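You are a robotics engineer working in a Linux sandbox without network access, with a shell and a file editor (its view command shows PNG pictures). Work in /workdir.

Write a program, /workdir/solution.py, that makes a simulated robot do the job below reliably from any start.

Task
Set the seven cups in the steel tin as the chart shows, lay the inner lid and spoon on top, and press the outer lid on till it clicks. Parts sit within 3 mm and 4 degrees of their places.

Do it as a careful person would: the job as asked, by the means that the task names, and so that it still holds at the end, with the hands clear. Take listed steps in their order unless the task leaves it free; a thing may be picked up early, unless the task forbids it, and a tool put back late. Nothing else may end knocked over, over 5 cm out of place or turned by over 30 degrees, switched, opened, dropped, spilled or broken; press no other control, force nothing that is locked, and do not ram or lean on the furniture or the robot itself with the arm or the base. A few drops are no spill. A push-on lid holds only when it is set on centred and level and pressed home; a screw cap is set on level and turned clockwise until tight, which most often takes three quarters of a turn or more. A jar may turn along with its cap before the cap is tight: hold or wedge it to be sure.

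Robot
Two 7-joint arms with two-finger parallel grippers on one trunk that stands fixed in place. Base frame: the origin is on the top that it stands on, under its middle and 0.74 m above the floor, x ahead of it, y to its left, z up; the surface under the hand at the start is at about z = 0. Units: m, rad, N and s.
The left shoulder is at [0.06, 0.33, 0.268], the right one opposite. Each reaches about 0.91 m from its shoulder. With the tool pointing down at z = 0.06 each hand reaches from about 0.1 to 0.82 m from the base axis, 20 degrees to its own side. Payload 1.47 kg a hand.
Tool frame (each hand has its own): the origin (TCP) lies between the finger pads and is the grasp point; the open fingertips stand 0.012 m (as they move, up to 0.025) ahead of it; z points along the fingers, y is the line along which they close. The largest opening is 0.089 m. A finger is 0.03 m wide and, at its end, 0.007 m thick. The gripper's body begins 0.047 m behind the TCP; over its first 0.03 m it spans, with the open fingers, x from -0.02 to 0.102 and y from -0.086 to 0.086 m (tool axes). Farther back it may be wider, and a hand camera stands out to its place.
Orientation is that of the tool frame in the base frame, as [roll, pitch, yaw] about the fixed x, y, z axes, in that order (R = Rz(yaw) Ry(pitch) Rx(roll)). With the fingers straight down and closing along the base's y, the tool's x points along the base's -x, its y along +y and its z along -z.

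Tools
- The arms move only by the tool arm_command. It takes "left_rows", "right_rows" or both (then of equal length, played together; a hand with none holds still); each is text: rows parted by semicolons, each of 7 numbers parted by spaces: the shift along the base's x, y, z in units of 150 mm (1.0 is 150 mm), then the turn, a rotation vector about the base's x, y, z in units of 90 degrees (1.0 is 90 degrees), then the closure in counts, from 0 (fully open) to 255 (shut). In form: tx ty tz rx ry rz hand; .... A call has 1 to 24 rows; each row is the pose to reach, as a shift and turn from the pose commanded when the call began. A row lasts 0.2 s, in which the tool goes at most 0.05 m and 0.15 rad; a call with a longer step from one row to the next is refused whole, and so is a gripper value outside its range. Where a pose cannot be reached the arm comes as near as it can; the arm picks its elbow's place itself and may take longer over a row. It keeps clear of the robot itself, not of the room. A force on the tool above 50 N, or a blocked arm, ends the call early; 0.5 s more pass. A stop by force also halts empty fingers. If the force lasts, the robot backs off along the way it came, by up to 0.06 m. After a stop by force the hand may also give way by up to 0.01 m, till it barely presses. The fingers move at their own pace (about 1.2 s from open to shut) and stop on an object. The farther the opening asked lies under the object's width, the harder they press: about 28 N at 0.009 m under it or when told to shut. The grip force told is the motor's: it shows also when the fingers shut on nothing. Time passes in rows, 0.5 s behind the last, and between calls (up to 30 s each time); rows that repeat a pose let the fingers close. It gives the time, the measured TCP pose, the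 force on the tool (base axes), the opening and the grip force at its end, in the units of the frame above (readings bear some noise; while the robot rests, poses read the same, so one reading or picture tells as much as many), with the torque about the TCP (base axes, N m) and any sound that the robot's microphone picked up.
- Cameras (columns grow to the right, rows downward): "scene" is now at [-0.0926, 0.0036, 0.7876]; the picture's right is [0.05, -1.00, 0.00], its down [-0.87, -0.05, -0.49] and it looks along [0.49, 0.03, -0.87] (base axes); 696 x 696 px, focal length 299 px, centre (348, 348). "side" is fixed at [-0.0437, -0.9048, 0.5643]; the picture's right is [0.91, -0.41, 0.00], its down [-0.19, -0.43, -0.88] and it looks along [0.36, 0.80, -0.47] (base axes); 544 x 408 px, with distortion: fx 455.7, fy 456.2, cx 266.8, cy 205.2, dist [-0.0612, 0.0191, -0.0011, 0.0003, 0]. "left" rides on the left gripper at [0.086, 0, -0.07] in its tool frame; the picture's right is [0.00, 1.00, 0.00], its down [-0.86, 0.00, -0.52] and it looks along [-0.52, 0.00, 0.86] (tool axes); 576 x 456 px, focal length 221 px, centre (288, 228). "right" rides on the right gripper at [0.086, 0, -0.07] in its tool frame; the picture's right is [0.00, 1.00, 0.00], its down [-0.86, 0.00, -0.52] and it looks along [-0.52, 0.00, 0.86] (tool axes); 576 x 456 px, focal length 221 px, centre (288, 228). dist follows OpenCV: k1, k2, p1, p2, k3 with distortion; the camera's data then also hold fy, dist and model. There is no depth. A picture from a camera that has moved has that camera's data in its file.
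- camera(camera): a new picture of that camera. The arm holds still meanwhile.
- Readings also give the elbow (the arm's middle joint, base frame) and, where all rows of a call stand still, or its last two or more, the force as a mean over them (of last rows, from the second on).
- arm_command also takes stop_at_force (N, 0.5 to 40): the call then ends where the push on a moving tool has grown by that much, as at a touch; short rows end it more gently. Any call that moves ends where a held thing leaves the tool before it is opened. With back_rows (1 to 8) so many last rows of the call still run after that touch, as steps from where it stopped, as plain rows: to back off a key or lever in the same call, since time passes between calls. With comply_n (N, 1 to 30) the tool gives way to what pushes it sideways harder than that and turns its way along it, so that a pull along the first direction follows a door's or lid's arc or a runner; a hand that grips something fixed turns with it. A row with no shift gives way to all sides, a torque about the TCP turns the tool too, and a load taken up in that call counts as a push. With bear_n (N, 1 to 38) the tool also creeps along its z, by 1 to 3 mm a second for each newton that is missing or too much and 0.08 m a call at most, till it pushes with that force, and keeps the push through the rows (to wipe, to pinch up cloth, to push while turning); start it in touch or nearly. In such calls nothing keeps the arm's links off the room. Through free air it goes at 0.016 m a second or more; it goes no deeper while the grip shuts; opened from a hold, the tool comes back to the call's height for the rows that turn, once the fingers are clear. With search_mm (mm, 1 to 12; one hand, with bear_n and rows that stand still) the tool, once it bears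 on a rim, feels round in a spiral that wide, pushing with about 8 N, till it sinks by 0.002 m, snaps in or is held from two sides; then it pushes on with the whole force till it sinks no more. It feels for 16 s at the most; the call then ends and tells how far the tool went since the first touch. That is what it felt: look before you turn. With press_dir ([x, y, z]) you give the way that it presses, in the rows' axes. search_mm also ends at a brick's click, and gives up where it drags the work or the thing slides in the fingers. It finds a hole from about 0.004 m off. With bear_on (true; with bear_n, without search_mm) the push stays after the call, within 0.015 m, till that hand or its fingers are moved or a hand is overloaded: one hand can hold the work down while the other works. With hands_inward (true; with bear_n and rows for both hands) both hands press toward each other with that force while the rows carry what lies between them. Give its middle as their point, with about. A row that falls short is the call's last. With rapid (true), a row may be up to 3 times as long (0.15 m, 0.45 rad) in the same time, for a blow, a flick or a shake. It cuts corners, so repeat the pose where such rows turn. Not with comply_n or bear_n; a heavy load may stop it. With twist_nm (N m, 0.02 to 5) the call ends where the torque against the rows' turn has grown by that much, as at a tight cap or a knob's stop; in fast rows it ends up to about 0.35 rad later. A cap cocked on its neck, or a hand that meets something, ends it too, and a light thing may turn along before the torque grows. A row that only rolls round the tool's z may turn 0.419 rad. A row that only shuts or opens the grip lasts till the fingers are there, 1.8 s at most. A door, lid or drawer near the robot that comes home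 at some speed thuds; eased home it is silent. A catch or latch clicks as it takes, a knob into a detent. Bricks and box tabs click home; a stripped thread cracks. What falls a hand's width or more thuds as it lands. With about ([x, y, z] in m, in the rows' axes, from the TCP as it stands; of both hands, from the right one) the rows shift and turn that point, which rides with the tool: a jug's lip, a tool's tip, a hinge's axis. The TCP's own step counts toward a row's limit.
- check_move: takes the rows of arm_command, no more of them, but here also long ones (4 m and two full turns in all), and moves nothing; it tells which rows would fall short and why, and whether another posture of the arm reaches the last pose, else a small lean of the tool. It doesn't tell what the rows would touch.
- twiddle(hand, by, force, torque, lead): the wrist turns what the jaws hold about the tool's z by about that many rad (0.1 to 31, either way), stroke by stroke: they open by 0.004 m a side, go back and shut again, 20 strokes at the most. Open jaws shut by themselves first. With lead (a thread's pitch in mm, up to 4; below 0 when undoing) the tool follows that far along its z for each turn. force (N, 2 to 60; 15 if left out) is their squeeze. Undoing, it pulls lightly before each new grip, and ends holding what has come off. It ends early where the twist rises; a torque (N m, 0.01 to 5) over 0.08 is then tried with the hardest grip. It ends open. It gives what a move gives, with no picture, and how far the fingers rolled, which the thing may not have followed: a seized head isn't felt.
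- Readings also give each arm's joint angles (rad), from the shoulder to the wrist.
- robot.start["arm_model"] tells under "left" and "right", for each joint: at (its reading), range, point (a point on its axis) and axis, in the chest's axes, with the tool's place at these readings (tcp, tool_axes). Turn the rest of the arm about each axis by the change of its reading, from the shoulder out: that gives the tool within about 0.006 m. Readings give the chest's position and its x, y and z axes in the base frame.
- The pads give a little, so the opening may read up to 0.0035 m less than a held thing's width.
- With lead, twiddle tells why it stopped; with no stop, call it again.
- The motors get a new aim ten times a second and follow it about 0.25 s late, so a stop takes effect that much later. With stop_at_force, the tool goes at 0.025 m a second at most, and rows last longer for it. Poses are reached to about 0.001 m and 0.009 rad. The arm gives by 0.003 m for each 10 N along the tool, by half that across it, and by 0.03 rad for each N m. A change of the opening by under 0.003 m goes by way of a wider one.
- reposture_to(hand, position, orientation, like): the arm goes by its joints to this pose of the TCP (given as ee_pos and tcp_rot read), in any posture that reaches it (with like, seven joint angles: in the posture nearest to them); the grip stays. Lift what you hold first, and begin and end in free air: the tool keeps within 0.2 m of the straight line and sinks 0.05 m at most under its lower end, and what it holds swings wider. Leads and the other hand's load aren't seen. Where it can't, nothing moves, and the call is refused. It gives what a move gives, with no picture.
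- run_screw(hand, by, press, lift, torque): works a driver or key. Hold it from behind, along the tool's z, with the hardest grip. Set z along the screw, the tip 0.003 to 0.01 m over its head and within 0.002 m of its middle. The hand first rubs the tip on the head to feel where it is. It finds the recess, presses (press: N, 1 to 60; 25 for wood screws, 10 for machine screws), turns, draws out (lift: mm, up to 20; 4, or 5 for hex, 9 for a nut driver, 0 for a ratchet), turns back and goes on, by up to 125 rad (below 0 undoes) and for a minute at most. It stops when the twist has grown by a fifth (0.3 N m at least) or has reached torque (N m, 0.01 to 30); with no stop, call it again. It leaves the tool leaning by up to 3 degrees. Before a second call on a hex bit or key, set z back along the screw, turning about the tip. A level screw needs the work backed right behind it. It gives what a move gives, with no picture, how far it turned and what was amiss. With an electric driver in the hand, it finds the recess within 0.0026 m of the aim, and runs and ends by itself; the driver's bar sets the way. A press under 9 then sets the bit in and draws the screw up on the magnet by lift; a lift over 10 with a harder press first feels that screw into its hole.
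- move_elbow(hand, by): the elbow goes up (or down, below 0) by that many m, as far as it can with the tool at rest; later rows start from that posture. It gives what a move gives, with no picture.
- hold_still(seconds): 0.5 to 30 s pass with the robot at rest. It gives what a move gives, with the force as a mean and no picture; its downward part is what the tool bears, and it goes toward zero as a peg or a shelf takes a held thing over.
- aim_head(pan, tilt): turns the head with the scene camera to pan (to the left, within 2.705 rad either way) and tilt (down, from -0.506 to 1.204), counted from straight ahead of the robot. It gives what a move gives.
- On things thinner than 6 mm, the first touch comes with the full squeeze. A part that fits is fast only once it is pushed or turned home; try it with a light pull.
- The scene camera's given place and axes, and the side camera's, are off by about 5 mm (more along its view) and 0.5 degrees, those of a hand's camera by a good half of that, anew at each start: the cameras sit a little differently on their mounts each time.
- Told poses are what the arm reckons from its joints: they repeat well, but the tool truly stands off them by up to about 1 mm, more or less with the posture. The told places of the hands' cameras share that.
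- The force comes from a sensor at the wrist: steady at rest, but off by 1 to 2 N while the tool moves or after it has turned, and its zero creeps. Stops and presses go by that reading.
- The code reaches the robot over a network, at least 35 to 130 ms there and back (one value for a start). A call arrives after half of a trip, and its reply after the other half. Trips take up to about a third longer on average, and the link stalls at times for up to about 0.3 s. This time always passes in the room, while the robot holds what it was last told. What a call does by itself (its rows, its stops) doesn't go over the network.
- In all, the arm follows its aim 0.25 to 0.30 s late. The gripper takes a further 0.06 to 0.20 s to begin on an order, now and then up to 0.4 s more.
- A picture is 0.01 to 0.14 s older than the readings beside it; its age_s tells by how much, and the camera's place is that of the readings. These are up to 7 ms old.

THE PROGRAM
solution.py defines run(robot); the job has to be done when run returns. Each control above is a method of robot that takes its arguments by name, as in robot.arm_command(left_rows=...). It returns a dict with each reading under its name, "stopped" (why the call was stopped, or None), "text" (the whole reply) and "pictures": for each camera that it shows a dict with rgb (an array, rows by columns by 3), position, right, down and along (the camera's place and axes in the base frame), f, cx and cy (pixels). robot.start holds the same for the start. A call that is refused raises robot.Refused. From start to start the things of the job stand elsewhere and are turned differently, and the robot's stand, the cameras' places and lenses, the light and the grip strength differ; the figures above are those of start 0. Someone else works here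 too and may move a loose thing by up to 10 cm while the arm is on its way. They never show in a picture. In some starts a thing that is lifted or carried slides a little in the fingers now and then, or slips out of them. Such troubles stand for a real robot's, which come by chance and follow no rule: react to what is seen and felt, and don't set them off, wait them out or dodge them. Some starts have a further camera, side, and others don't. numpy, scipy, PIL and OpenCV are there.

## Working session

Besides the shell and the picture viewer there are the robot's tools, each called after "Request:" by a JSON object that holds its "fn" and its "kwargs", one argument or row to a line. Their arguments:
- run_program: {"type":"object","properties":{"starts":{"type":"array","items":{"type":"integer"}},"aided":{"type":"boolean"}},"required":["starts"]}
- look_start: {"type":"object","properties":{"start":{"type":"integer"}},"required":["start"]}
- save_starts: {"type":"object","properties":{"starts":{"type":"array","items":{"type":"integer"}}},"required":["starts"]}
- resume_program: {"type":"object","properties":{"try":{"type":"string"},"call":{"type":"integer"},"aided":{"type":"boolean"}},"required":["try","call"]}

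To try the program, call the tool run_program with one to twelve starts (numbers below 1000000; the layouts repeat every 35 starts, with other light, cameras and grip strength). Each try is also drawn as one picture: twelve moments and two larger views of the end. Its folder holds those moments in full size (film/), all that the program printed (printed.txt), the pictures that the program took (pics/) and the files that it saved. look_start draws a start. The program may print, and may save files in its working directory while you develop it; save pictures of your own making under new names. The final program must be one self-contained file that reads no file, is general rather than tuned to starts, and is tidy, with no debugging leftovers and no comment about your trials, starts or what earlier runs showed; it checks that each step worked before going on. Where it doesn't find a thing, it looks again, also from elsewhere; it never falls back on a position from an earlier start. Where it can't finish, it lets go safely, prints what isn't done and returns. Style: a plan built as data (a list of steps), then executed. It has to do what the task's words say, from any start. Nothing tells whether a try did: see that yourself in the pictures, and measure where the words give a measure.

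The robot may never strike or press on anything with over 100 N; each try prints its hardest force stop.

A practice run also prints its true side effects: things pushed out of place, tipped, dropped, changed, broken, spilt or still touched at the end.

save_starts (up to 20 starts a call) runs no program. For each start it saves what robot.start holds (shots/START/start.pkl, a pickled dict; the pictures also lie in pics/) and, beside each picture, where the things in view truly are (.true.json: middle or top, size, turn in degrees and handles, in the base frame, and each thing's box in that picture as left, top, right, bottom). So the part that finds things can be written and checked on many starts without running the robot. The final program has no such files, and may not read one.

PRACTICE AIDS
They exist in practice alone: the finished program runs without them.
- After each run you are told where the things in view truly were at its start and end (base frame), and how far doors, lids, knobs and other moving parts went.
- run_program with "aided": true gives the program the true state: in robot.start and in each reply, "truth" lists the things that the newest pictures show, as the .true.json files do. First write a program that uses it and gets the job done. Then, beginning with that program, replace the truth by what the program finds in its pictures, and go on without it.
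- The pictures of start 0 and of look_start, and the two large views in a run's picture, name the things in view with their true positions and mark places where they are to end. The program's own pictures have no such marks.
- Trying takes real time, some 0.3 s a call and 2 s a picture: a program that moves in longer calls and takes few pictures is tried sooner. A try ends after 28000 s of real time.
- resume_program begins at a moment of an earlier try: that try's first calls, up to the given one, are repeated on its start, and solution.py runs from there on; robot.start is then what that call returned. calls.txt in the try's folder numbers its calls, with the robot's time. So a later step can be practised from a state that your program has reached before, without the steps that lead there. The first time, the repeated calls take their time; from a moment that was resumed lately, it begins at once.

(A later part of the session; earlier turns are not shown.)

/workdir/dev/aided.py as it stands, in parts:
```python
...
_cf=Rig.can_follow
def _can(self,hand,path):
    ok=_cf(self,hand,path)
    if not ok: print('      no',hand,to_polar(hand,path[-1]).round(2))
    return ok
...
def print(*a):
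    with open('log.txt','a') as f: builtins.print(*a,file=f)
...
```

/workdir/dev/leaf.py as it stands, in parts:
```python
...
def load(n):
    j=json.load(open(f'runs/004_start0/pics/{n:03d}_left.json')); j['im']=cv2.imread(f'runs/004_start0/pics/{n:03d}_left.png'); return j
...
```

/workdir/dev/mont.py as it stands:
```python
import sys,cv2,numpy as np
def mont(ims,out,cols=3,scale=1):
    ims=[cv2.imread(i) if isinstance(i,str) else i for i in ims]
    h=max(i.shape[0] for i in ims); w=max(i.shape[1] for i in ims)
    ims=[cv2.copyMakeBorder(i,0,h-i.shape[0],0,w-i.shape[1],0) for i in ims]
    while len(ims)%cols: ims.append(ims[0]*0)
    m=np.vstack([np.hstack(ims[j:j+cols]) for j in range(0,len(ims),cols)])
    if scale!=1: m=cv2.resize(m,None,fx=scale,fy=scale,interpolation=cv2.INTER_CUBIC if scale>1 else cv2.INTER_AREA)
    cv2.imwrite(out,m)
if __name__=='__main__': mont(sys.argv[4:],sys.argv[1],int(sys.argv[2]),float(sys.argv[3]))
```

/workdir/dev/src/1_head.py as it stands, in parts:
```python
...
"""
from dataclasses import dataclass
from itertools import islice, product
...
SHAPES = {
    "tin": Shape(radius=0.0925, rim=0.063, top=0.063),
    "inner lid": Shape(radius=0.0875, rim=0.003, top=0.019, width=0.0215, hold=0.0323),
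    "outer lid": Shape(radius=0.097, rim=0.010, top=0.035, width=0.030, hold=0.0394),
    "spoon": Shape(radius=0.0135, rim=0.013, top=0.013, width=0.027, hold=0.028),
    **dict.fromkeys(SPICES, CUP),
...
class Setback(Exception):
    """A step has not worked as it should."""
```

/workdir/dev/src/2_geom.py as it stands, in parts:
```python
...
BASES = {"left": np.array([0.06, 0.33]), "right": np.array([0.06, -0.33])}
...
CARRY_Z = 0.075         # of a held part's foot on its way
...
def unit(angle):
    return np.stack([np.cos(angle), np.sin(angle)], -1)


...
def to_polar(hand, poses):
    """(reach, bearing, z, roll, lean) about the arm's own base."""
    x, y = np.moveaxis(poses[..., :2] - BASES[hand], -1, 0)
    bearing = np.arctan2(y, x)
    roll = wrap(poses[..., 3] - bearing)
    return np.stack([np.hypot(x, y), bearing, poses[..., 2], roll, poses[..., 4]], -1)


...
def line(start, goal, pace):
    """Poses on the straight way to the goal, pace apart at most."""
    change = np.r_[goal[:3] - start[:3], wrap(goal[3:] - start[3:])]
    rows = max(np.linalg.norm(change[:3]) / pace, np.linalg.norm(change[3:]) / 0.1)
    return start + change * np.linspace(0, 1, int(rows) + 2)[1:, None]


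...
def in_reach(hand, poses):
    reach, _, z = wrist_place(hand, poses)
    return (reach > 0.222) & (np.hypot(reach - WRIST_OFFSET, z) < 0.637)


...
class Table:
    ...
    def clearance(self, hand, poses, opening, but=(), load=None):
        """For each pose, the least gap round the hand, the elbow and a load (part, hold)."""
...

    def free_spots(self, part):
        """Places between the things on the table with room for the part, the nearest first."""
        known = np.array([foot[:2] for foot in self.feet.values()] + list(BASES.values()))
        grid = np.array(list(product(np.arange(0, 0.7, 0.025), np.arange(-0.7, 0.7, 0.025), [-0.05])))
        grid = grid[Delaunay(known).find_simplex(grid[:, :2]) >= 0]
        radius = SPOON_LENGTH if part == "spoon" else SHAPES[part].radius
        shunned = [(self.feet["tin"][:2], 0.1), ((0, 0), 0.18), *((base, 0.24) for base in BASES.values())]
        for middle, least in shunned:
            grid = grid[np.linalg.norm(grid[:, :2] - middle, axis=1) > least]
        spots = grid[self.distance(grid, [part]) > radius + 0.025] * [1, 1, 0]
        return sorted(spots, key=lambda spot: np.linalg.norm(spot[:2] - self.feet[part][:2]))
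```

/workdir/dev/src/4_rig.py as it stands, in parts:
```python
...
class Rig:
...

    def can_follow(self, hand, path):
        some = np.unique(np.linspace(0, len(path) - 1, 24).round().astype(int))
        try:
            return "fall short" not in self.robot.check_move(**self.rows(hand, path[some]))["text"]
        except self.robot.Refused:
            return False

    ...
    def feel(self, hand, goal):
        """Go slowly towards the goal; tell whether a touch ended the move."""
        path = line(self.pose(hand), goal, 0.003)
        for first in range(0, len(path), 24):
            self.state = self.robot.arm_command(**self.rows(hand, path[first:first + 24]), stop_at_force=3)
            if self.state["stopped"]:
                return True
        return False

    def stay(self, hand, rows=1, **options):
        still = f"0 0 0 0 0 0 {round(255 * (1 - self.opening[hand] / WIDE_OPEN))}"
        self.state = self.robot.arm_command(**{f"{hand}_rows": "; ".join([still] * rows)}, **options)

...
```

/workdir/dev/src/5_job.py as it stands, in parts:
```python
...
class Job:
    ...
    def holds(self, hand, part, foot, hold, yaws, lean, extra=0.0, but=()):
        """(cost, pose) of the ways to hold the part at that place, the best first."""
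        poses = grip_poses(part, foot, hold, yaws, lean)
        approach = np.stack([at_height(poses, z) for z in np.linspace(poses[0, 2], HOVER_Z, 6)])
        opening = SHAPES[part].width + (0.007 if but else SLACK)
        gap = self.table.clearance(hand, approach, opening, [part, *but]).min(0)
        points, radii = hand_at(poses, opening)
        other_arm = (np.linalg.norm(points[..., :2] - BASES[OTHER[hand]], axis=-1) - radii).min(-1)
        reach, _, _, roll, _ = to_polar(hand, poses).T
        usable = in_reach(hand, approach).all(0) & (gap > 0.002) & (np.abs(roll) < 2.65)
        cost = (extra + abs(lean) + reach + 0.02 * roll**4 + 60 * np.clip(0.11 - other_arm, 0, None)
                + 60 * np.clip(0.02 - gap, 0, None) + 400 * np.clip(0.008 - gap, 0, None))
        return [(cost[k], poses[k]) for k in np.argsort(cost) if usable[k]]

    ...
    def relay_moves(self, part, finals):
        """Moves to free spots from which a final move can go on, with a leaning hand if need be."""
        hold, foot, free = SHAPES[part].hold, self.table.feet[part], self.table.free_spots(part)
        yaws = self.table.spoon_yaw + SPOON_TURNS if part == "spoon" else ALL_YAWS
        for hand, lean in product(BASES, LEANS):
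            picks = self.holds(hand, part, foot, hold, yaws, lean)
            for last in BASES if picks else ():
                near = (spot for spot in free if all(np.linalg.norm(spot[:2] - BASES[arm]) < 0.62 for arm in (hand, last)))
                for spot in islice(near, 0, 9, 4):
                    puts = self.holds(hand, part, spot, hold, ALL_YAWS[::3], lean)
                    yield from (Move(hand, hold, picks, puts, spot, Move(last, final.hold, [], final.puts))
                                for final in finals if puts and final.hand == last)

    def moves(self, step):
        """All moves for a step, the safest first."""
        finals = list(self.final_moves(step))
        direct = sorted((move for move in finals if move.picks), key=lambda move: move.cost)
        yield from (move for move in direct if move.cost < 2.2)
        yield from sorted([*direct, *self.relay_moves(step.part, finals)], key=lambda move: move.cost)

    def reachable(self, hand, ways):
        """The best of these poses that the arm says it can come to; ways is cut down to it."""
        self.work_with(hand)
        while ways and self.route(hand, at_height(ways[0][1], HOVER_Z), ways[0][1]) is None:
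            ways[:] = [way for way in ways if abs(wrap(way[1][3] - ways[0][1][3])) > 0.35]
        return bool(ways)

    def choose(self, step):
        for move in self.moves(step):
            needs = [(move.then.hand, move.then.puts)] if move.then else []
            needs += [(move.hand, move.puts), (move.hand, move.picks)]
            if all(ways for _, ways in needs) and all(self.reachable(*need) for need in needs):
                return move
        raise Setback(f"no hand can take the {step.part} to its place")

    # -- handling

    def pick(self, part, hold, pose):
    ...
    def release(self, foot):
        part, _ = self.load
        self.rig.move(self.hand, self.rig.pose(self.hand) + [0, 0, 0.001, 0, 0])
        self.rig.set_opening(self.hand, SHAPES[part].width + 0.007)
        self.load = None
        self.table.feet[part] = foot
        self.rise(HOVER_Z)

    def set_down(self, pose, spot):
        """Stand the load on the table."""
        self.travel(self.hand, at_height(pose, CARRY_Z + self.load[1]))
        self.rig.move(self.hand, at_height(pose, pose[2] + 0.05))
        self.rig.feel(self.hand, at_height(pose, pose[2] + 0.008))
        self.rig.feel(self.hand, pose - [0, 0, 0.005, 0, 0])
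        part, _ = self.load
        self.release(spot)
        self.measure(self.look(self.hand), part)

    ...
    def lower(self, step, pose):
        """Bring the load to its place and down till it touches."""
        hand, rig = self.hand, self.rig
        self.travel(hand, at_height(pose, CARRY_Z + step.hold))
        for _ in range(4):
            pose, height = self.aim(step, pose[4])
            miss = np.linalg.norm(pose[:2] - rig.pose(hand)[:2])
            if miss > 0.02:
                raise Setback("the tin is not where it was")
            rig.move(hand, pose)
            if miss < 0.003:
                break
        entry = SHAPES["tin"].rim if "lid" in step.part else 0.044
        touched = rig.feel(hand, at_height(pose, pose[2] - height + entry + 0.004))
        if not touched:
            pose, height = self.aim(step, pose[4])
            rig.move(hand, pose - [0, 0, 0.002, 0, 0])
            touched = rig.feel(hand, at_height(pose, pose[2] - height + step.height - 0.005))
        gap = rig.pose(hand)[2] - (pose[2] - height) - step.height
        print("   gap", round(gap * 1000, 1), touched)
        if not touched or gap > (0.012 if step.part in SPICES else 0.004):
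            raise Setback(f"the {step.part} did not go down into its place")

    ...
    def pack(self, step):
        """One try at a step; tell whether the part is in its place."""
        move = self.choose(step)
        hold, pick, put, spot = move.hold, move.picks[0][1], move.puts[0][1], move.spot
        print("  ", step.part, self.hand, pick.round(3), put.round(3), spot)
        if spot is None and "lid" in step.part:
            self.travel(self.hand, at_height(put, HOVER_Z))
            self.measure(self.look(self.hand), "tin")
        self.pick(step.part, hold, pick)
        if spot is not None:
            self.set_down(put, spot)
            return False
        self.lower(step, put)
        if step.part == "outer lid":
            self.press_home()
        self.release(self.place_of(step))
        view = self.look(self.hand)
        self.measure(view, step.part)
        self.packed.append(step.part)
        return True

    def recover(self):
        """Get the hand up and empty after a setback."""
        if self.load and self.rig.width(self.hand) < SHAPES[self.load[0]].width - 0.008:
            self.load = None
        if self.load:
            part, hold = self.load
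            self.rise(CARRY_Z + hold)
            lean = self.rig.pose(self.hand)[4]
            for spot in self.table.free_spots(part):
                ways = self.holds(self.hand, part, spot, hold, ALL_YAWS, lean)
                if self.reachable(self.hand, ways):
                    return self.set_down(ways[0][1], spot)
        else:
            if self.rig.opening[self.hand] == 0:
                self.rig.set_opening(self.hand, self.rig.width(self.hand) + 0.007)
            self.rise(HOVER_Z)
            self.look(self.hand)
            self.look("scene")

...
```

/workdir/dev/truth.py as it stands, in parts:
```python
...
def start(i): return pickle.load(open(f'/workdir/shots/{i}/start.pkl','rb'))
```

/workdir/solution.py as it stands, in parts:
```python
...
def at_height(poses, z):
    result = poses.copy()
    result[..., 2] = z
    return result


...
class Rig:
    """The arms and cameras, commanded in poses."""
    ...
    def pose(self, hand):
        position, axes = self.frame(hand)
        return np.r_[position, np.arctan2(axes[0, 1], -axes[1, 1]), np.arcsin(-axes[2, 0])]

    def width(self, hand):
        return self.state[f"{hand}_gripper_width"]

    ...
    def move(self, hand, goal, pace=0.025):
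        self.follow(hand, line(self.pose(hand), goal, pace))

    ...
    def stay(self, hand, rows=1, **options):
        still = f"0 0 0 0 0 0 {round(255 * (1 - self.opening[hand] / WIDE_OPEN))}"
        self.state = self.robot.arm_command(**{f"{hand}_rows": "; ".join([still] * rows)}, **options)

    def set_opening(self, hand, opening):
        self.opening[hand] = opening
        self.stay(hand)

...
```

View /workdir/runs/012_start19/film.png

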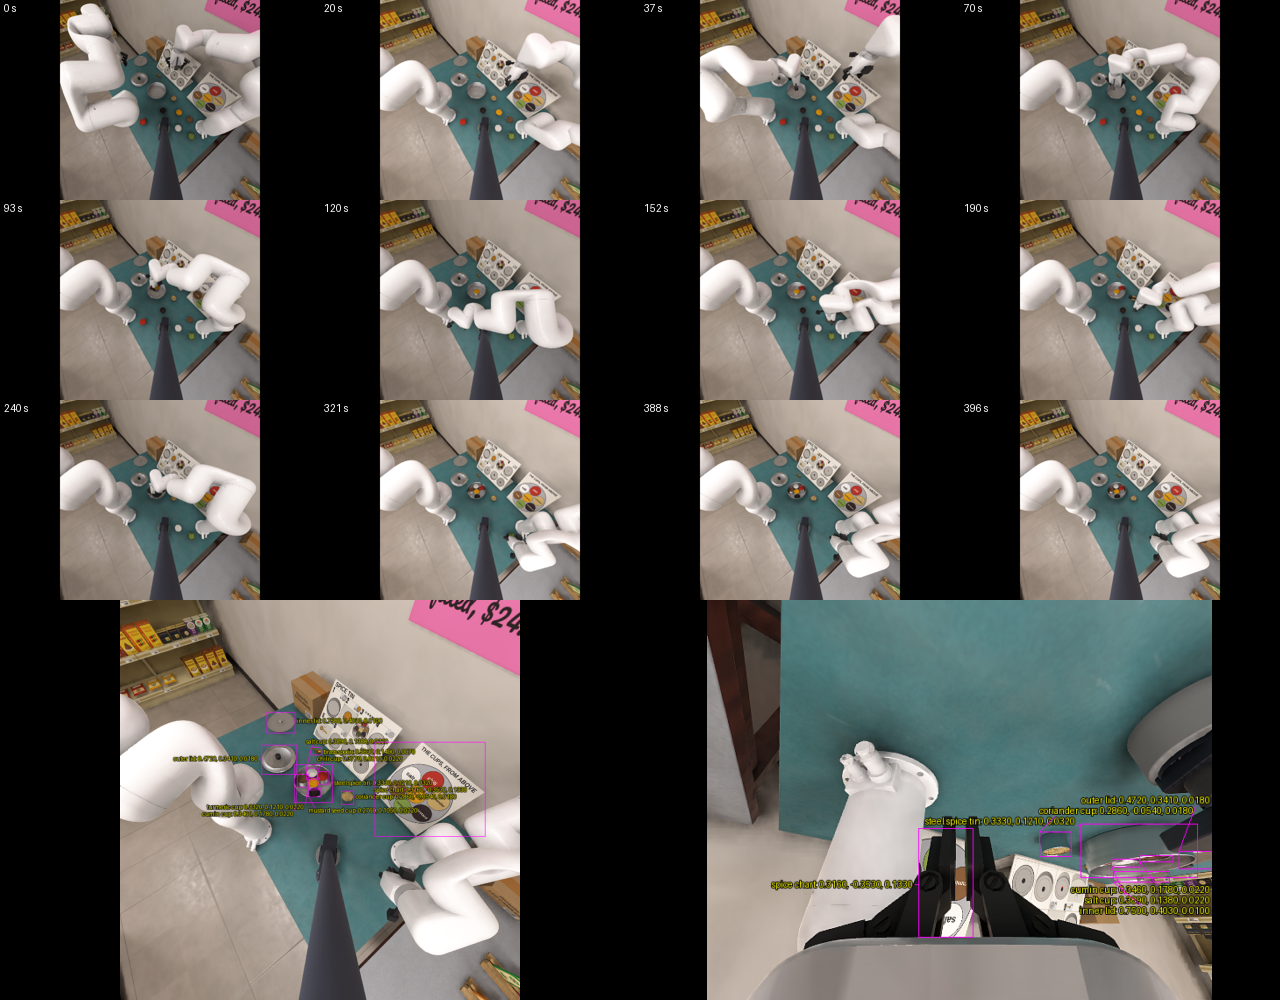

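```bash
cd /workdir; for s in 8 15 33; do echo "== $s"; cut -c1-120 runs/012_start$s/log.txt | uniq -c | grep -v "gap -\?0\.. True" | grep -v "None$" | sed 's/^ *//' | head -60; done; cd runs/012_start19; sed -n '262,300p' calls.txt | tr '\n' ';'
```

```text
== 8
1    calibration views left 4
1    calibration views right 4
1    result turmeric [0. 0.] 0.004 132.3
1    chili right [ 0.183 -0.426  0.037  5.367  0.3  ] [ 0.355 -0.277  0.037  5.89   0.3  ] [ 0.35  -0.275 -0.   ]
1    result chili [59.1  0.9] 0.004 199.4
1 216.9 cumin: lost
1    MOVED 37 cumin [ 0.358 -0.401  0.   ] [ 0.366 -0.393  0.   ] 0 220.7
1    result cumin [-28.3  51.6] 0.004 258.5
1    result mustard [-28.8 -52.6] 0.004 298.0
1    gap 9.0 True
1    result salt [29.7 51.5] 0.004 347.8
1    cardamom right [ 0.081 -0.206  0.036  1.047  0.45 ] [ 0.307 -0.303  0.036  5.89   0.45 ] [ 0.3 -0.3 -0. ]
1    gap 7.5 True
1    result cardamom [-60.    1.1] 0.004 433.0
1    gap 7.5 True
1    result coriander [ 31.3 -51.7] 0.004 469.7
1    result inner lid [ 1.  -0.1] 0.04 522.0
1    result spoon [-49.5  22.1] 0.043 566.4
1    gap 1.2 True
1 601.0 outer lid: the right hand fell short
1    gap 4.8 True
1 627.9 outer lid: the outer lid did not go down into its place
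1    MOVED 110 outer lid [ 0.2    0.075 -0.   ] [0.202 0.081 0.   ] 0 642.6
1    gap 1.2 True
1 678.7 outer lid: the right hand fell short
1    gap 1.3 True
1 711.9 outer lid: the right hand fell short
1    gap 2.7 True
1 747.0 outer lid: the right hand fell short
1    gap 1.1 True
1 780.1 outer lid: the right hand fell short
1 not done: outer lid
1 real 597
== 15
1    calibration views left 4
1    calibration views right 4
1    MOVED 15 turmeric [ 0.381 -0.274  0.   ] [ 0.413 -0.209  0.   ] 0 92.3
1 92.3 turmeric: the turmeric is not where it was
1    result turmeric [0. 0.] 0.004 131.3
1 148.5 chili: stopped in row 5 (right hand): the held thing left the tool; the commanded pose is now the measured one
1    SLID 35 chili [2.1 1.7 0.3] 1 0.056
1    result chili [59.  0.] 0.004 187.9
1    result cumin [-29.  51.] 0.004 243.4
1    result mustard [-29. -52.] 0.004 290.4
1    gap 8.6 True
1    result salt [31. 52.] 0.004 326.4
1 343.4 cardamom: stopped in row 5 (right hand): the held thing left the tool; the commanded pose is now the measured one
1    MOVED 61 cardamom [ 0.407 -0.068  0.   ] [ 0.411 -0.07   0.   ] 0 346.6
1    gap 8.7 True
1    result cardamom [-59.  -0.] 0.004 383.9
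1    coriander right [ 0.065 -0.22   0.035  1.309  0.6  ] [ 0.157 -0.107  0.035  5.498  0.6  ] [ 0.15 -0.1  -0.  ]
1    SLID 79 coriander [-0.7 -0.4 -5.6] 1 0.056
1    SLID 80 coriander [ 0.2 -0.9 -6. ] 0 0.056
1    gap 15.4 True
1 448.3 coriander: the coriander did not go down into its place
1    gap 9.4 True
1    result coriander [ 29. -51.] 0.004 497.6
1    SLID 95 inner lid [-0.9 -0.2 -2. ] 0 0.0212
1    gap -1.1 True
1    result inner lid [ 0. -1.] 0.04 549.5
1    SLID 101 spoon [ 0.1 -0.2  4.5] 4 0.0264
1    SLID 102 spoon [ 0.6 -0.5  4.2] 3 0.0264
1    gap -3.6 True
1    result spoon [-49.   22.5] 0.043 580.2
3       no right [0.65 1.28 0.04 0.03 0.  ]
3       no right [ 0.65  1.28  0.04 -0.36  0.  ]
3       no right [0.65 1.28 0.04 0.43 0.  ]
1    gap 1.7 True
1    result outer lid [0. 0.] 0.053 635.2
1 real 473
== 33
1    calibration views left 4
1    calibration views right 4
1    result turmeric [-0.1  1. ] 0.004 124.1
1    result chili [59.1  0.1] 0.004 165.3
1    result cumin [-29.7  50.5] 0.004 201.2
1    result mustard [-29.3 -51.6] 0.004 254.5
1    gap 8.3 True
1    result salt [30.3 51.7] 0.004 288.2
3       no left [ 0.67 -1.36  0.05  0.58  0.  ]
3       no left [ 0.67 -1.36  0.05 -0.86  0.  ]
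3       no left [ 0.67 -1.36  0.05  2.15  0.  ]
3       no left [ 0.67 -1.36  0.05  0.97  0.  ]
3       no left [ 0.67 -1.36  0.05  1.76  0.  ]
3       no left [ 0.67 -1.36  0.05 -2.56  0.  ]
3       no left [ 0.67 -1.36  0.05  1.36  0.  ]
3       no left [ 0.67 -1.36  0.05  0.18  0.  ]
3       no left [ 0.67 -1.36  0.05  2.54  0.  ]
3       no left [ 0.67 -1.36  0.05 -0.47  0.  ]
1    cardamom right [ 0.206 -0.324  0.036  0.393  0.45 ] [ 0.281 -0.194  0.036  0.785  0.45 ] [ 0.275 -0.2   -0.   ]
1    gap 8.9 True
1    result cardamom [-59.1  -0.1] 0.004 365.5
1    coriander left [0.102 0.057 0.038 6.021 0.15 ] [ 0.226 -0.152  0.038  5.105  0.15 ] [ 0.225 -0.15  -0.   ]
1    gap 7.4 True
1    result coriander [ 28.8 -52.6] 0.004 457.5
1    result inner lid [0.9 1.1] 0.04 510.1
1    result spoon [-49.5  22.9] 0.043 542.7
1    gap 1.7 True
1 597.6 outer lid: the right hand fell short
1    gap 1.4 True
1 631.7 outer lid: the right hand fell short
1    gap 1.7 True
1 665.5 outer lid: the right hand fell short
1    gap 1.4 True
1 700.0 outer lid: the right hand fell short
1    gap 1.2 True
1 734.0 outer lid: the right hand fell short
1    MOVED 131 chili [0.312 0.004 0.004] [0.314 0.008 0.004] 0 735.9
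1    MOVED 131 coriander [ 0.278 -0.047  0.004] [ 0.28  -0.043  0.004] 0 735.9
1    MOVED 131 mustard [ 0.22  -0.043  0.004] [ 0.222 -0.039  0.004] 0 735.9
1    MOVED 131 cumin [0.225 0.059 0.004] [0.227 0.063 0.004] 0 735.9
1    MOVED 131 salt [0.285 0.057 0.004] [0.286 0.061 0.004] 0 735.9
1    MOVED 131 spoon [0.2038 0.0325 0.043 ] [0.2058 0.0365 0.043 ] 0 735.9
1    gap 1.3 True
1 767.3 outer lid: the right hand fell short
1    MOVED 140 tin [0.253 0.011 0.   ] [0.256 0.015 0.   ] 0 769.1
1    MOVED 140 turmeric [0.252 0.011 0.004] [0.256 0.016 0.004] 0 769.1
1    MOVED 140 chili [0.312 0.007 0.004] [0.315 0.012 0.004] 0 769.1
1    MOVED 140 coriander [ 0.278 -0.044  0.004] [ 0.281 -0.039  0.004] 0 769.1
1    MOVED 140 mustard [ 0.22  -0.04   0.004] [ 0.223 -0.035  0.004] 0 769.1
1    MOVED 140 cardamom [0.192 0.013 0.004] [0.196 0.018 0.004] 0 769.1
1    MOVED 140 cumin [0.226 0.063 0.004] [0.229 0.067 0.004] 0 769.1
1    MOVED 140 salt [0.285 0.06  0.004] [0.288 0.065 0.004] 0 769.1
1    MOVED 140 inner lid [0.253 0.011 0.04 ] [0.256 0.016 0.04 ] 0 769.1
1    MOVED 140 spoon [0.2038 0.0355 0.043 ] [0.2068 0.0405 0.043 ] 0 769.1
1    MOVED 140 outer lid [0.253 0.011 0.053] [0.256 0.015 0.053] 0 769.1
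1 not done: outer lid
1 real 608
262 310.6 s reposture_to;263 310.6 s check_move;264 310.9 s check_move;265 311.0 s check_move;266 316.4 s arm_command;267 317.8 s arm_command;268 318.8 s hold_still;269 318.9 s camera;270 320.1 s arm_command;271 321.4 s arm_command;272 322.5 s hold_still;273 322.6 s camera;274 326.0 s arm_command;275 327.9 s arm_command;276 329.0 s hold_still;277 329.1 s camera;278 330.3 s arm_command;279 331.9 s arm_command;280 333.0 s hold_still;281 333.1 s camera;282 355.1 s check_move;283 360.5 s arm_command;284 361.9 s arm_command;285 363.0 s reposture_to;286 363.1 s check_move;287 363.2 s check_move;288 363.4 s check_move;289 363.6 s check_move;290 369.0 s arm_command;291 370.4 s arm_command;292 371.4 s hold_still;293 371.5 s camera;294 372.8 s arm_command;295 374.0 s arm_command;296 375.1 s hold_still;297 375.2 s camera;298 378.6 s arm_command;299 380.6 s arm_command;300 381.6 s arm_command;
```

```bash
cd /workdir; awk '$2>590 && $2<606' runs/012_start8/calls.txt | tr '\n' ';'; python - <<'E'
import pickle,glob
last=None
for f in sorted(glob.glob('/workdir/runs/012_start19/shot_*.pkl')):
    r=pickle.load(open(f,'rb'))
    for t in r['truth']:
        if t['name']=='spice chart' and (t['centre'],t['yaw'])!=last: last=(t['centre'],t['yaw']); print(f[-7:],r['state']['time_s'],last)
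    if t['name']=='spice chart': seen=r['state']['time_s']
    if r['state']['time_s']>300: print(f[-7:],r['state']['time_s'],[t['centre'] for t in r['truth'] if t['name']=='spice chart'])
E
```

```text
494 591.2 s arm_command;495 592.3 s hold_still;496 592.3 s camera;497 593.1 s arm_command;498 594.9 s arm_command;499 597.2 s arm_command;500 598.0 s arm_command;501 599.6 s arm_command;502 601.0 s arm_command;503 601.8 s arm_command;504 602.9 s hold_still;505 602.9 s camera;506 604.0 s hold_still;507 604.0 s camera;508 604.2 s check_move;509 604.2 s check_move;510 604.3 s check_move;511 605.1 s arm_command;000.pkl 4.5 ([0.309, -0.346, 0.133], -134.0)
053.pkl 304.4 [[0.309, -0.346, 0.133]]
054.pkl 318.8 [[0.309, -0.346, 0.133]]
055.pkl 322.5 [[0.309, -0.346, 0.133]]
056.pkl 329.0 [[0.309, -0.346, 0.133]]
057.pkl 333.0 [[0.309, -0.346, 0.133]]
058.pkl 371.4 ([0.316, -0.353, 0.133], -136.0)
058.pkl 371.4 [[0.316, -0.353, 0.133]]
059.pkl 375.1 [[0.316, -0.353, 0.133]]
060.pkl 384.7 [[0.316, -0.353, 0.133]]
061.pkl 385.9 [[0.316, -0.353, 0.133]]
062.pkl 387.2 [[0.316, -0.353, 0.133]]
063.pkl 388.4 [[0.316, -0.353, 0.133]]
064.pkl 389.8 [[0.316, -0.353, 0.133]]
065.pkl 391.0 [[0.316, -0.353, 0.133]]
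066.pkl 392.4 [[0.316, -0.353, 0.133]]
067.pkl 393.6 [[0.316, -0.353, 0.133]]
068.pkl 394.9 [[0.316, -0.353, 0.133]]
069.pkl 396.1 [[0.316, -0.353, 0.133]]
```

```bash
cd /workdir; cat dev/src/*.py > solution.py; cat >> solution.py <<'E'
np.set_printoptions(precision=4, suppress=True, linewidth=170)
def run(robot):
    r=Rig(robot); h='right'; r.opening[h]=0; r.opening['left']=.03
    r.state=robot.hold_still(seconds=.5)
    def show(t): print(t,r.pose(h),r.state[h+'_wrist_force'],r.state[h+'_wrist_torque'],r.width(h),r.state.get('heard'),r.state['stopped'],[l for l in r.state['text'].split('\n') if not l.startswith(('left_','right_','chest','head','time'))])
    show('start')
    r.stay(h,rows=8,bear_n=30); show('pressed')
    r.state=robot.hold_still(seconds=1); show('still')
    r.stay(h); show('stay')
    r.set_opening(h,.04); show('open')
    r.move(h,at_height(r.pose(h),.14)); show('up')
    print([(t['name'],t['centre']) for t in robot.camera(camera='scene')['truth'] if 'lid' in t['name'] or 'tin' in t['name']])
E
```

```text
(no output)
```

Request:
{"fn": "resume_program", "kwargs": {
  "try": "runs/012_start8",
  "call": 498,
  "aided": true
}}

```text
start 8: the program crashed; ended at 604 s after 6 calls; force stops 0; side effects: none; picture: runs/013_start8/film.png
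truly, at the start (base frame, m): steel spice tin middle [0.278, -0.133, 0.032], turned -87.0 degrees; turmeric cup middle [0.303, -0.517, 0.018], turned 80.0 degrees; chili cup middle [0.18, -0.422, 0.018], turned -162.0 degrees; coriander cup middle [0.491, -0.31, 0.018], turned -162.0 degrees; mustard seed cup middle [0.427, -0.489, 0.018], turned -97.0 degrees; cardamom cup middle [0.077, -0.213, 0.018], turned -58.0 degrees; cumin cup middle [0.358, -0.401, 0.018], turned -145.0 degrees; salt cup middle [0.27, -0.305, 0.018], turned -45.0 degrees; inner lid middle [0.364, 0.318, 0.01], turned 89.0 degrees; brass spoon middle [0.413, -0.107, 0.007], turned -75.0 degrees; outer lid middle [0.27, 0.1, 0.018], turned 5.0 degrees; spice chart middle [0.586, -0.513, 0.133], turned -87.0 degrees; leaflet middle [0.581, -0.018, 0.133], turned -86.0 degrees
truly, at the end (base frame, m): steel spice tin middle [0.278, -0.133, 0.032], turned -87.0 degrees; turmeric cup middle [0.279, -0.133, 0.022], turned 162.0 degrees; chili cup middle [0.338, -0.13, 0.022], turned -110.0 degrees; coriander cup middle [0.312, -0.182, 0.022], turned 61.0 degrees; mustard seed cup middle [0.253, -0.187, 0.022], turned 3.0 degrees; cumin cup middle [0.248, -0.083, 0.022], turned -13.0 degrees; salt cup middle [0.305, -0.08, 0.022], turned -89.0 degrees; inner lid middle [0.279, -0.132, 0.05], turned 21.0 degrees; brass spoon middle [0.229, -0.136, 0.05], turned -86.0 degrees; outer lid middle [0.278, -0.133, 0.071], turned -18.0 degrees; leaflet middle [0.581, -0.018, 0.133], turned -86.0 degrees
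start [ 0.2781 -0.1327  0.0934  0.782  -0.005 ] [0.2, 0.2, -0.3] [-0.04, 0.0, 0.0] 0.0296 None None []
pressed [ 0.2787 -0.132   0.0908  0.78   -0.002 ] [-8.0, -6.4, 27.1] [-0.19, 0.28, -0.01] 0.0296 snap None ["right joints allow a turn about the tool's z of: [3.84, -2.967]", 'heard: snap']
still [ 0.2789 -0.1319  0.0908  0.78   -0.002 ] [-8.8, -7.2, 29.8] [-0.19, 0.34, -0.03] 0.0296 None None []
stay [ 0.2789 -0.1319  0.0908  0.78   -0.002 ] [-8.6, -6.9, 29.7] [-0.22, 0.34, -0.01] 0.0296 None None ["right joints allow a turn about the tool's z of: [3.84, -2.967]"]
open [ 0.2787 -0.1321  0.0907  0.78   -0.002 ] [0.1, -0.2, -0.2] [0.02, 0.01, 0.0] 0.0404 None None ["right joints allow a turn about the tool's z of: [3.84, -2.967]"]
Traceback (most recent call last):
  File "solution.py", line 698, in run
    r.move(h,at_height(r.pose(h),.14)); show('up')
    ~~~~~~^^^^^^^^^^^^^^^^^^^^^^^^^^^^
  File "solution.py", line 316, in move
    self.follow(hand, line(self.pose(hand), goal, pace))
    ~~~~~~~~~~~^^^^^^^^^^^^^^^^^^^^^^^^^^^^^^^^^^^^^^^^^
  File "solution.py", line 313, in follow
    raise Setback(f"the {hand} hand fell short")
<run_path>.Setback: the right hand fell short
```

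```bash
cd /workdir; ls dev/src; cat dev/src/5_job.py | sed -n '1,75p'
```

```text
1_head.py
2_geom.py
4_rig.py
5_job.py

# ---------------------------------------------------------------- the job

ALL_YAWS = np.radians(np.arange(0, 360, 7.5))
LEANS = (0, 0.15, -0.15, 0.3, -0.3, 0.45, -0.45, 0.6, -0.6, 0.75)
SPOON_TURNS = np.add.outer((0, np.pi), (0, 0.25, -0.25, 0.5, -0.5)).ravel()
PARKING = {"left": ((0.36, 1.2, 0.22), (0.3, 1.9, 0.22), (0.26, 0, 0.36), (0.26, -0.35, 0.36)),
           "right": ((0.34, -2.0, 0.22), (0.3, -1.2, 0.22), (0.26, 0, 0.36), (0.26, 0.35, 0.36))}
SLACK = 0.018           # how much wider than a part the fingers come down round it


class Job:
    def __init__(self, robot):
        self.rig = Rig(robot)
        self.table = Table()
        self.parked = set()
        self.load = None        # (part, hold) in the working hand
        self.hand = None        # the working hand
        self.up = 0.0           # direction in the tin that is up on the chart
        self.mounts = {}
        self.packed = []

    # -- getting about

    def route(self, hand, goal, then=None):
        """A clear way to the goal that the arm can follow (and on to then), or None."""
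        start = self.rig.pose(hand)
        a, b = to_polar(hand, start), to_polar(hand, goal)
        z = max(a[2], b[2])
        vias = sorted(product((0.25, 0.33, 0.42), np.radians(np.arange(-90, 91, 15))), key=lambda via: sum(
            np.linalg.norm(BASES[hand] + via[0] * unit(via[1]) - end[:2]) for end in (start, goal)))
        stations = [[a, b]] + [[a, np.r_[via, z, a[3], 0], np.r_[via, z, b[3], 0], b] for via in vias]

        def gaps(poses):
            but = self.load[:1] if self.load else ()
            return self.table.clearance(hand, poses, self.rig.opening[hand] or 0.057, but, self.load)

        needed = min(0.009, gaps(np.array([start, goal])).min() - 0.003)
        paths = (sweep(hand, way) for way in stations)
        clear = (path for path in paths if in_reach(hand, path[2:]).all() and gaps(path).min() > needed)
        for path in islice(clear, 3):
            whole = path if then is None else np.vstack([path, line(goal, then, 0.03)])
            if self.rig.can_follow(hand, whole):
                return path
        return None

    def travel(self, hand, goal):
        path = self.route(hand, goal)
        if path is None:
            raise Setback(f"no clear way for the {hand} hand")
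        self.parked.discard(hand)
        self.rig.follow(hand, path)

    def visit(self, hand, polar):
        """Go to this polar pose if there is ample room; tell whether the hand is there."""
        goal = from_polar(hand, polar)
        roomy = self.table.clearance(hand, goal, WIDE_OPEN) > 0.025
        path = self.route(hand, goal) if roomy else None
        if path is not None:
            self.parked.discard(hand)
            self.rig.follow(hand, path)
        return path is not None

    def park(self, hand):
        if hand in self.parked:
            return
        for reach, bearing, z in PARKING[hand]:
            if self.visit(hand, (reach, bearing, z, 0, 0)):
                self.rig.untwist(hand, self.rig.pose(hand))
                self.parked.add(hand)
                return
        raise Setback(f"no room to park the {hand} hand")

    def work_with(self, hand):
        self.park(OTHER[hand])
```

```bash
cd /workdir/dev/src; python - <<'E'
r=open('4_rig.py').read()
a=r.index('    def can_follow'); b=r.index('    def move')
r=r[:a]+'''    def can_follow(self, hand, path, then=None):
        rows = path[np.unique(np.linspace(0, len(path) - 1, 22).round().astype(int))]
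        if then is not None:
            rows = np.vstack([rows, then, path[-1]])
        try:
            return "fall short" not in self.robot.check_move(**self.rows(hand, rows))["text"]
        except self.robot.Refused:
            return False

    def command(self, hand, path, **options):
        """Play the path; give the reason if it was stopped."""
        for first in range(0, len(path), 24):
            self.state = self.robot.arm_command(**self.rows(hand, path[first:first + 24]), **options)
            if self.state["stopped"] or self.miss(hand, path[:first + 24][-1]) > 0.02:
                break
        return self.state["stopped"]

    def miss(self, hand, pose):
        return np.linalg.norm(self.pose(hand)[:3] - pose[:3])

    def follow(self, hand, path):
        stopped = self.command(hand, path)
        if not stopped and 0.005 < self.miss(hand, path[-1]) < 0.02:
            stopped = self.command(hand, line(self.pose(hand), path[-1], 0.01))
        if stopped:
            raise Setback(stopped)
        if self.miss(hand, path[-1]) > 0.005:
            raise Blocked(f"the {hand} hand fell short")

'''+r[b:]
a=r.index('        path = line(self.pose(hand), goal, 0.003)'); b=r.index('    def stay')
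r=r[:a]+'''        return bool(self.command(hand, line(self.pose(hand), goal, 0.003), stop_at_force=3))

'''+r[b:]
open('4_rig.py','w').write(r)
h=open('1_head.py').read()
h+='''
class Blocked(Setback):
    """The arm could not go where it was meant to."""

'''
open('1_head.py','w').write(h)
g=open('2_geom.py').read()
g=g.replace('def free_spots(self, part):','def free_spots(self, part, near):').replace('spot[:2] - self.feet[part][:2]','spot[:2] - near[:2]')
g=g.replace('''    def free_spots''','''    def clear_paths(self, hand, start, goal, opening, load=None):
        """Paths that keep off everything, the shortest first."""
        def gaps(poses):
            return self.clearance(hand, poses, opening, load[:1] if load else (), load)

        def detour(via):
            (reach, _), bearing, lift = via
            place = BASES[hand] + reach * unit(bearing)
            return np.linalg.norm(place - start[:2]) + np.linalg.norm(place - goal[:2]) + 3 * lift

        a, b = to_polar(hand, start), to_polar(hand, goal)
        reaches = ((0.25, 0), (0.33, 0), (0.42, 0), a[[0, 4]], b[[0, 4]])
        ways = [[a, b]]
        for (reach, lean), bearing, lift in sorted(product(reaches, np.arange(-1.5, 1.6, 0.3), (0, 0.08)), key=detour):
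            z = max(a[2], b[2]) + lift
            turning = [np.array([reach, bearing, z, end[3], lean]) for end in (a, b)]
            ways.append([a, at_height(a, z), *turning, at_height(b, z), b] if lift else [a, *turning, b])
        needed = min(0.009, gaps(np.array([start, goal])).min() - 0.003)
        for path in (sweep(hand, way) for way in ways):
            if in_reach(hand, path[2:]).all() and gaps(path).min() > needed:
                yield path

    def free_spots''')
open('2_geom.py','w').write(g)
j=open('5_job.py').read()
a=j.index('        start = self.rig.pose(hand)\n        a, b'); b=j.index('    def travel')
j=j[:a]+'''        opening = self.rig.opening[hand] or self.rig.width(hand)
        paths = self.table.clear_paths(hand, self.rig.pose(hand), goal, opening, self.load)
        return next((path for path in islice(paths, 3) if self.rig.can_follow(hand, path, then)), None)

'''+j[b:]
j=j.replace('raise Setback(f"no clear way','raise Blocked(f"no clear way')
j=j.replace('self.table.free_spots(part)\n        yaws','self.table.free_spots(part, self.table.feet[part])\n        yaws')
j=j.replace('60 * np.clip(0.11 - other_arm, 0, None)','40 * np.clip(0.15 - other_arm, 0, None)')
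j=j.replace('cost = (extra + abs(lean) +','cost = (extra + self.blocked[hand, part, lean] + abs(lean) +')
j=j.replace('        self.packed = []\n','        self.packed = []\n        self.blocked = Counter()    # (hand, part, lean) -> how often that went wrong\n')
j=j.replace('''            if all(ways for _, ways in needs) and all(self.reachable(*need) for need in needs):
                return move''','''            if all(ways for _, ways in needs) and all(self.reachable(*need) for need in needs):
                ends = [at_height(ways[0][1], CARRY_Z + move.hold) for ways in (move.picks, move.puts)]
                carries = self.table.clear_paths(move.hand, *ends, SHAPES[step.part].width, (step.part, move.hold))
                if next(carries, None) is not None:
                    return move''')
j=j.replace('''        self.rig.move(self.hand, self.rig.pose(self.hand) + [0, 0, 0.001, 0, 0])
''','''        if not self.rig.state.get("heard"):
            self.rig.move(self.hand, self.rig.pose(self.hand) + [0, 0, 0.001, 0, 0])
''')
a=j.index('        self.pick(step.part, hold, pick)'); b=j.index('        if step.part == "outer lid":')
j=j[:a]+'''        try:
            self.pick(step.part, hold, pick)
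            if spot is not None:
                self.set_down(put, spot)
                return False
            self.lower(step, put)
        except Blocked:
            self.blocked[move.hand, step.part, pick[4]] += 1
            raise
'''+j[b:]
j=j.replace('''            for spot in self.table.free_spots(part):
''','''            for spot in [*self.table.free_spots(part, self.rig.pose(self.hand))[:24:3], self.table.feet[part]]:
''')
j=j.replace('''                    return self.set_down(ways[0][1], spot)
''','''                    return self.set_down(ways[0][1], spot)
            raise RuntimeError("nowhere to set it down")
''')
j=j.replace('step.height - 0.005))','step.height - 0.008))')
j=j.replace("self.rig.feel(self.hand, pose - [0, 0, 0.005, 0, 0])","self.rig.feel(self.hand, pose - [0, 0, 0.01, 0, 0])")
open('5_job.py','w').write(j)
h=open('1_head.py').read().replace('from dataclasses','from collections import Counter\nfrom dataclasses'); open('1_head.py','w').write(h)
d=open('../aided.py').read().replace('def _can(self,hand,path):\n    ok=_cf(self,hand,path)','def _can(self,hand,path,then=None):\n    ok=_cf(self,hand,path,then)')
open('../aided.py','w').write(d)
E
cd /workdir; cat dev/src/*.py dev/aided.py > solution.py; OMP_NUM_THREADS=1 timeout 500 python -u dev/plan_test.py 2 19 28 33 15; cat log.txt; rm -f log.txt
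```

```text
 2  turm:r chil:r+0.15> chil:r cumi:r must:r+0.15 salt:r card:r cori:r+0.45> cori:r inne:l spoo:l(10)> spoo:l oute:l 2.8s
19  turm:r chil:l+0.30> chil:l cumi:r+0.45> cumi:r must:r salt:l(7) card:r-0.45> card:r cori:r inne:l spoo:l oute:l 4.6s
28  turm:l chil:r cumi:r+0.15> cumi:r must:r+0.30> must:l salt:r card:r> card:l cori:r> cori:l inne:l spoo:l(5) oute:l 2.9s
33  turm:r chil:r cumi:r must:l salt:l card:r+0.45> card:r cori:l+0.15(12)> cori:r inne:l spoo:l(10) oute:r 1.9s
15  turm:r chil:r cumi:l must:r salt:r card:r cori:r+0.60> cori:r inne:l spoo:l oute:r 2.1s
```

```bash
cd /workdir; cat > dev/show.py <<'E'
import sys,pickle,cv2,numpy as np; sys.path.insert(0,'/workdir/dev')
from mont import mont
def load(run,n): return pickle.load(open(f'/workdir/runs/{run}/shot_{int(n):03d}.pkl','rb'))
if __name__=='__main__':
    run,cols,scale,crop=sys.argv[1],int(sys.argv[2]),float(sys.argv[3]),sys.argv[4]
    ims=[]
    for n in sys.argv[5:]:
        r=load(run,n); im=list(r['pictures'].values())[0]['rgb'][...,::-1]
        if crop!='-': x0,y0,x1,y1=map(int,crop.split(',')); im=im[y0:y1,x0:x1]
        im=cv2.resize(im,None,fx=scale,fy=scale,interpolation=cv2.INTER_CUBIC if scale>1 else cv2.INTER_AREA)
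        cv2.putText(im,f"{n} {r['where']}",(5,20),0,.6,(0,255,255),2); ims.append(im)
    mont(ims,'/workdir/view/a.png',cols)
E
python - <<'E'
import sys; sys.path.insert(0,'dev')
from show import *
import glob
n=len(glob.glob('runs/012_start15/shot_*.pkl'))
print(' '.join(f"{i}:{(r:=load('012_start15',i))['where']}{'/'+r['load'][0][:4] if r['load'] else ''}" for i in range(n)))
E
```

```text
0:draw_in 1:draw_in 2:survey 3:survey 4:survey 5:survey 6:calibrate 7:calibrate 8:calibrate 9:calibrate 10:calibrate 11:calibrate 12:calibrate 13:calibrate 14:pick 15:pick 16:recover 17:recover 18:pick 19:pick 20:pick/turm 21:pick/turm 22:aim/turm 23:aim/turm 24:pack 25:pick 26:pick 27:pick/chil 28:recover 29:recover 30:pick 31:pick 32:pick/chil 33:pick/chil 34:aim/chil 35:aim/chil 36:pack 37:pick 38:pick 39:pick/cumi 40:pick/cumi 41:aim/cumi 42:aim/cumi 43:pack 44:pick 45:pick 46:pick/must 47:pick/must 48:aim/must 49:aim/must 50:pack 51:pick 52:pick 53:pick/salt 54:pick/salt 55:aim/salt 56:aim/salt 57:pack 58:pick 59:pick 60:pick/card 61:recover 62:recover 63:pick 64:pick 65:pick/card 66:pick/card 67:aim/card 68:aim/card 69:pack 70:pick 71:pick 72:pick/cori 73:pick/cori 74:set_down 75:pick 76:pick 77:pick/cori 78:pick/cori 79:aim/cori 80:aim/cori 81:set_down 82:pick 83:pick 84:pick/cori 85:pick/cori 86:aim/cori 87:aim/cori 88:pack 89:pack 90:pick 91:pick 92:pick/inne 93:pick/inne 94:aim/inne 95:aim/inne 96:pack 97:pick 98:pick 99:pick/spoo 100:pick/spoo 101:aim/spoo 102:aim/spoo 103:pack 104:pack 105:pick 106:pick 107:pick/oute 108:pick/oute 109:aim/oute 110:aim/oute 111:pack
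```

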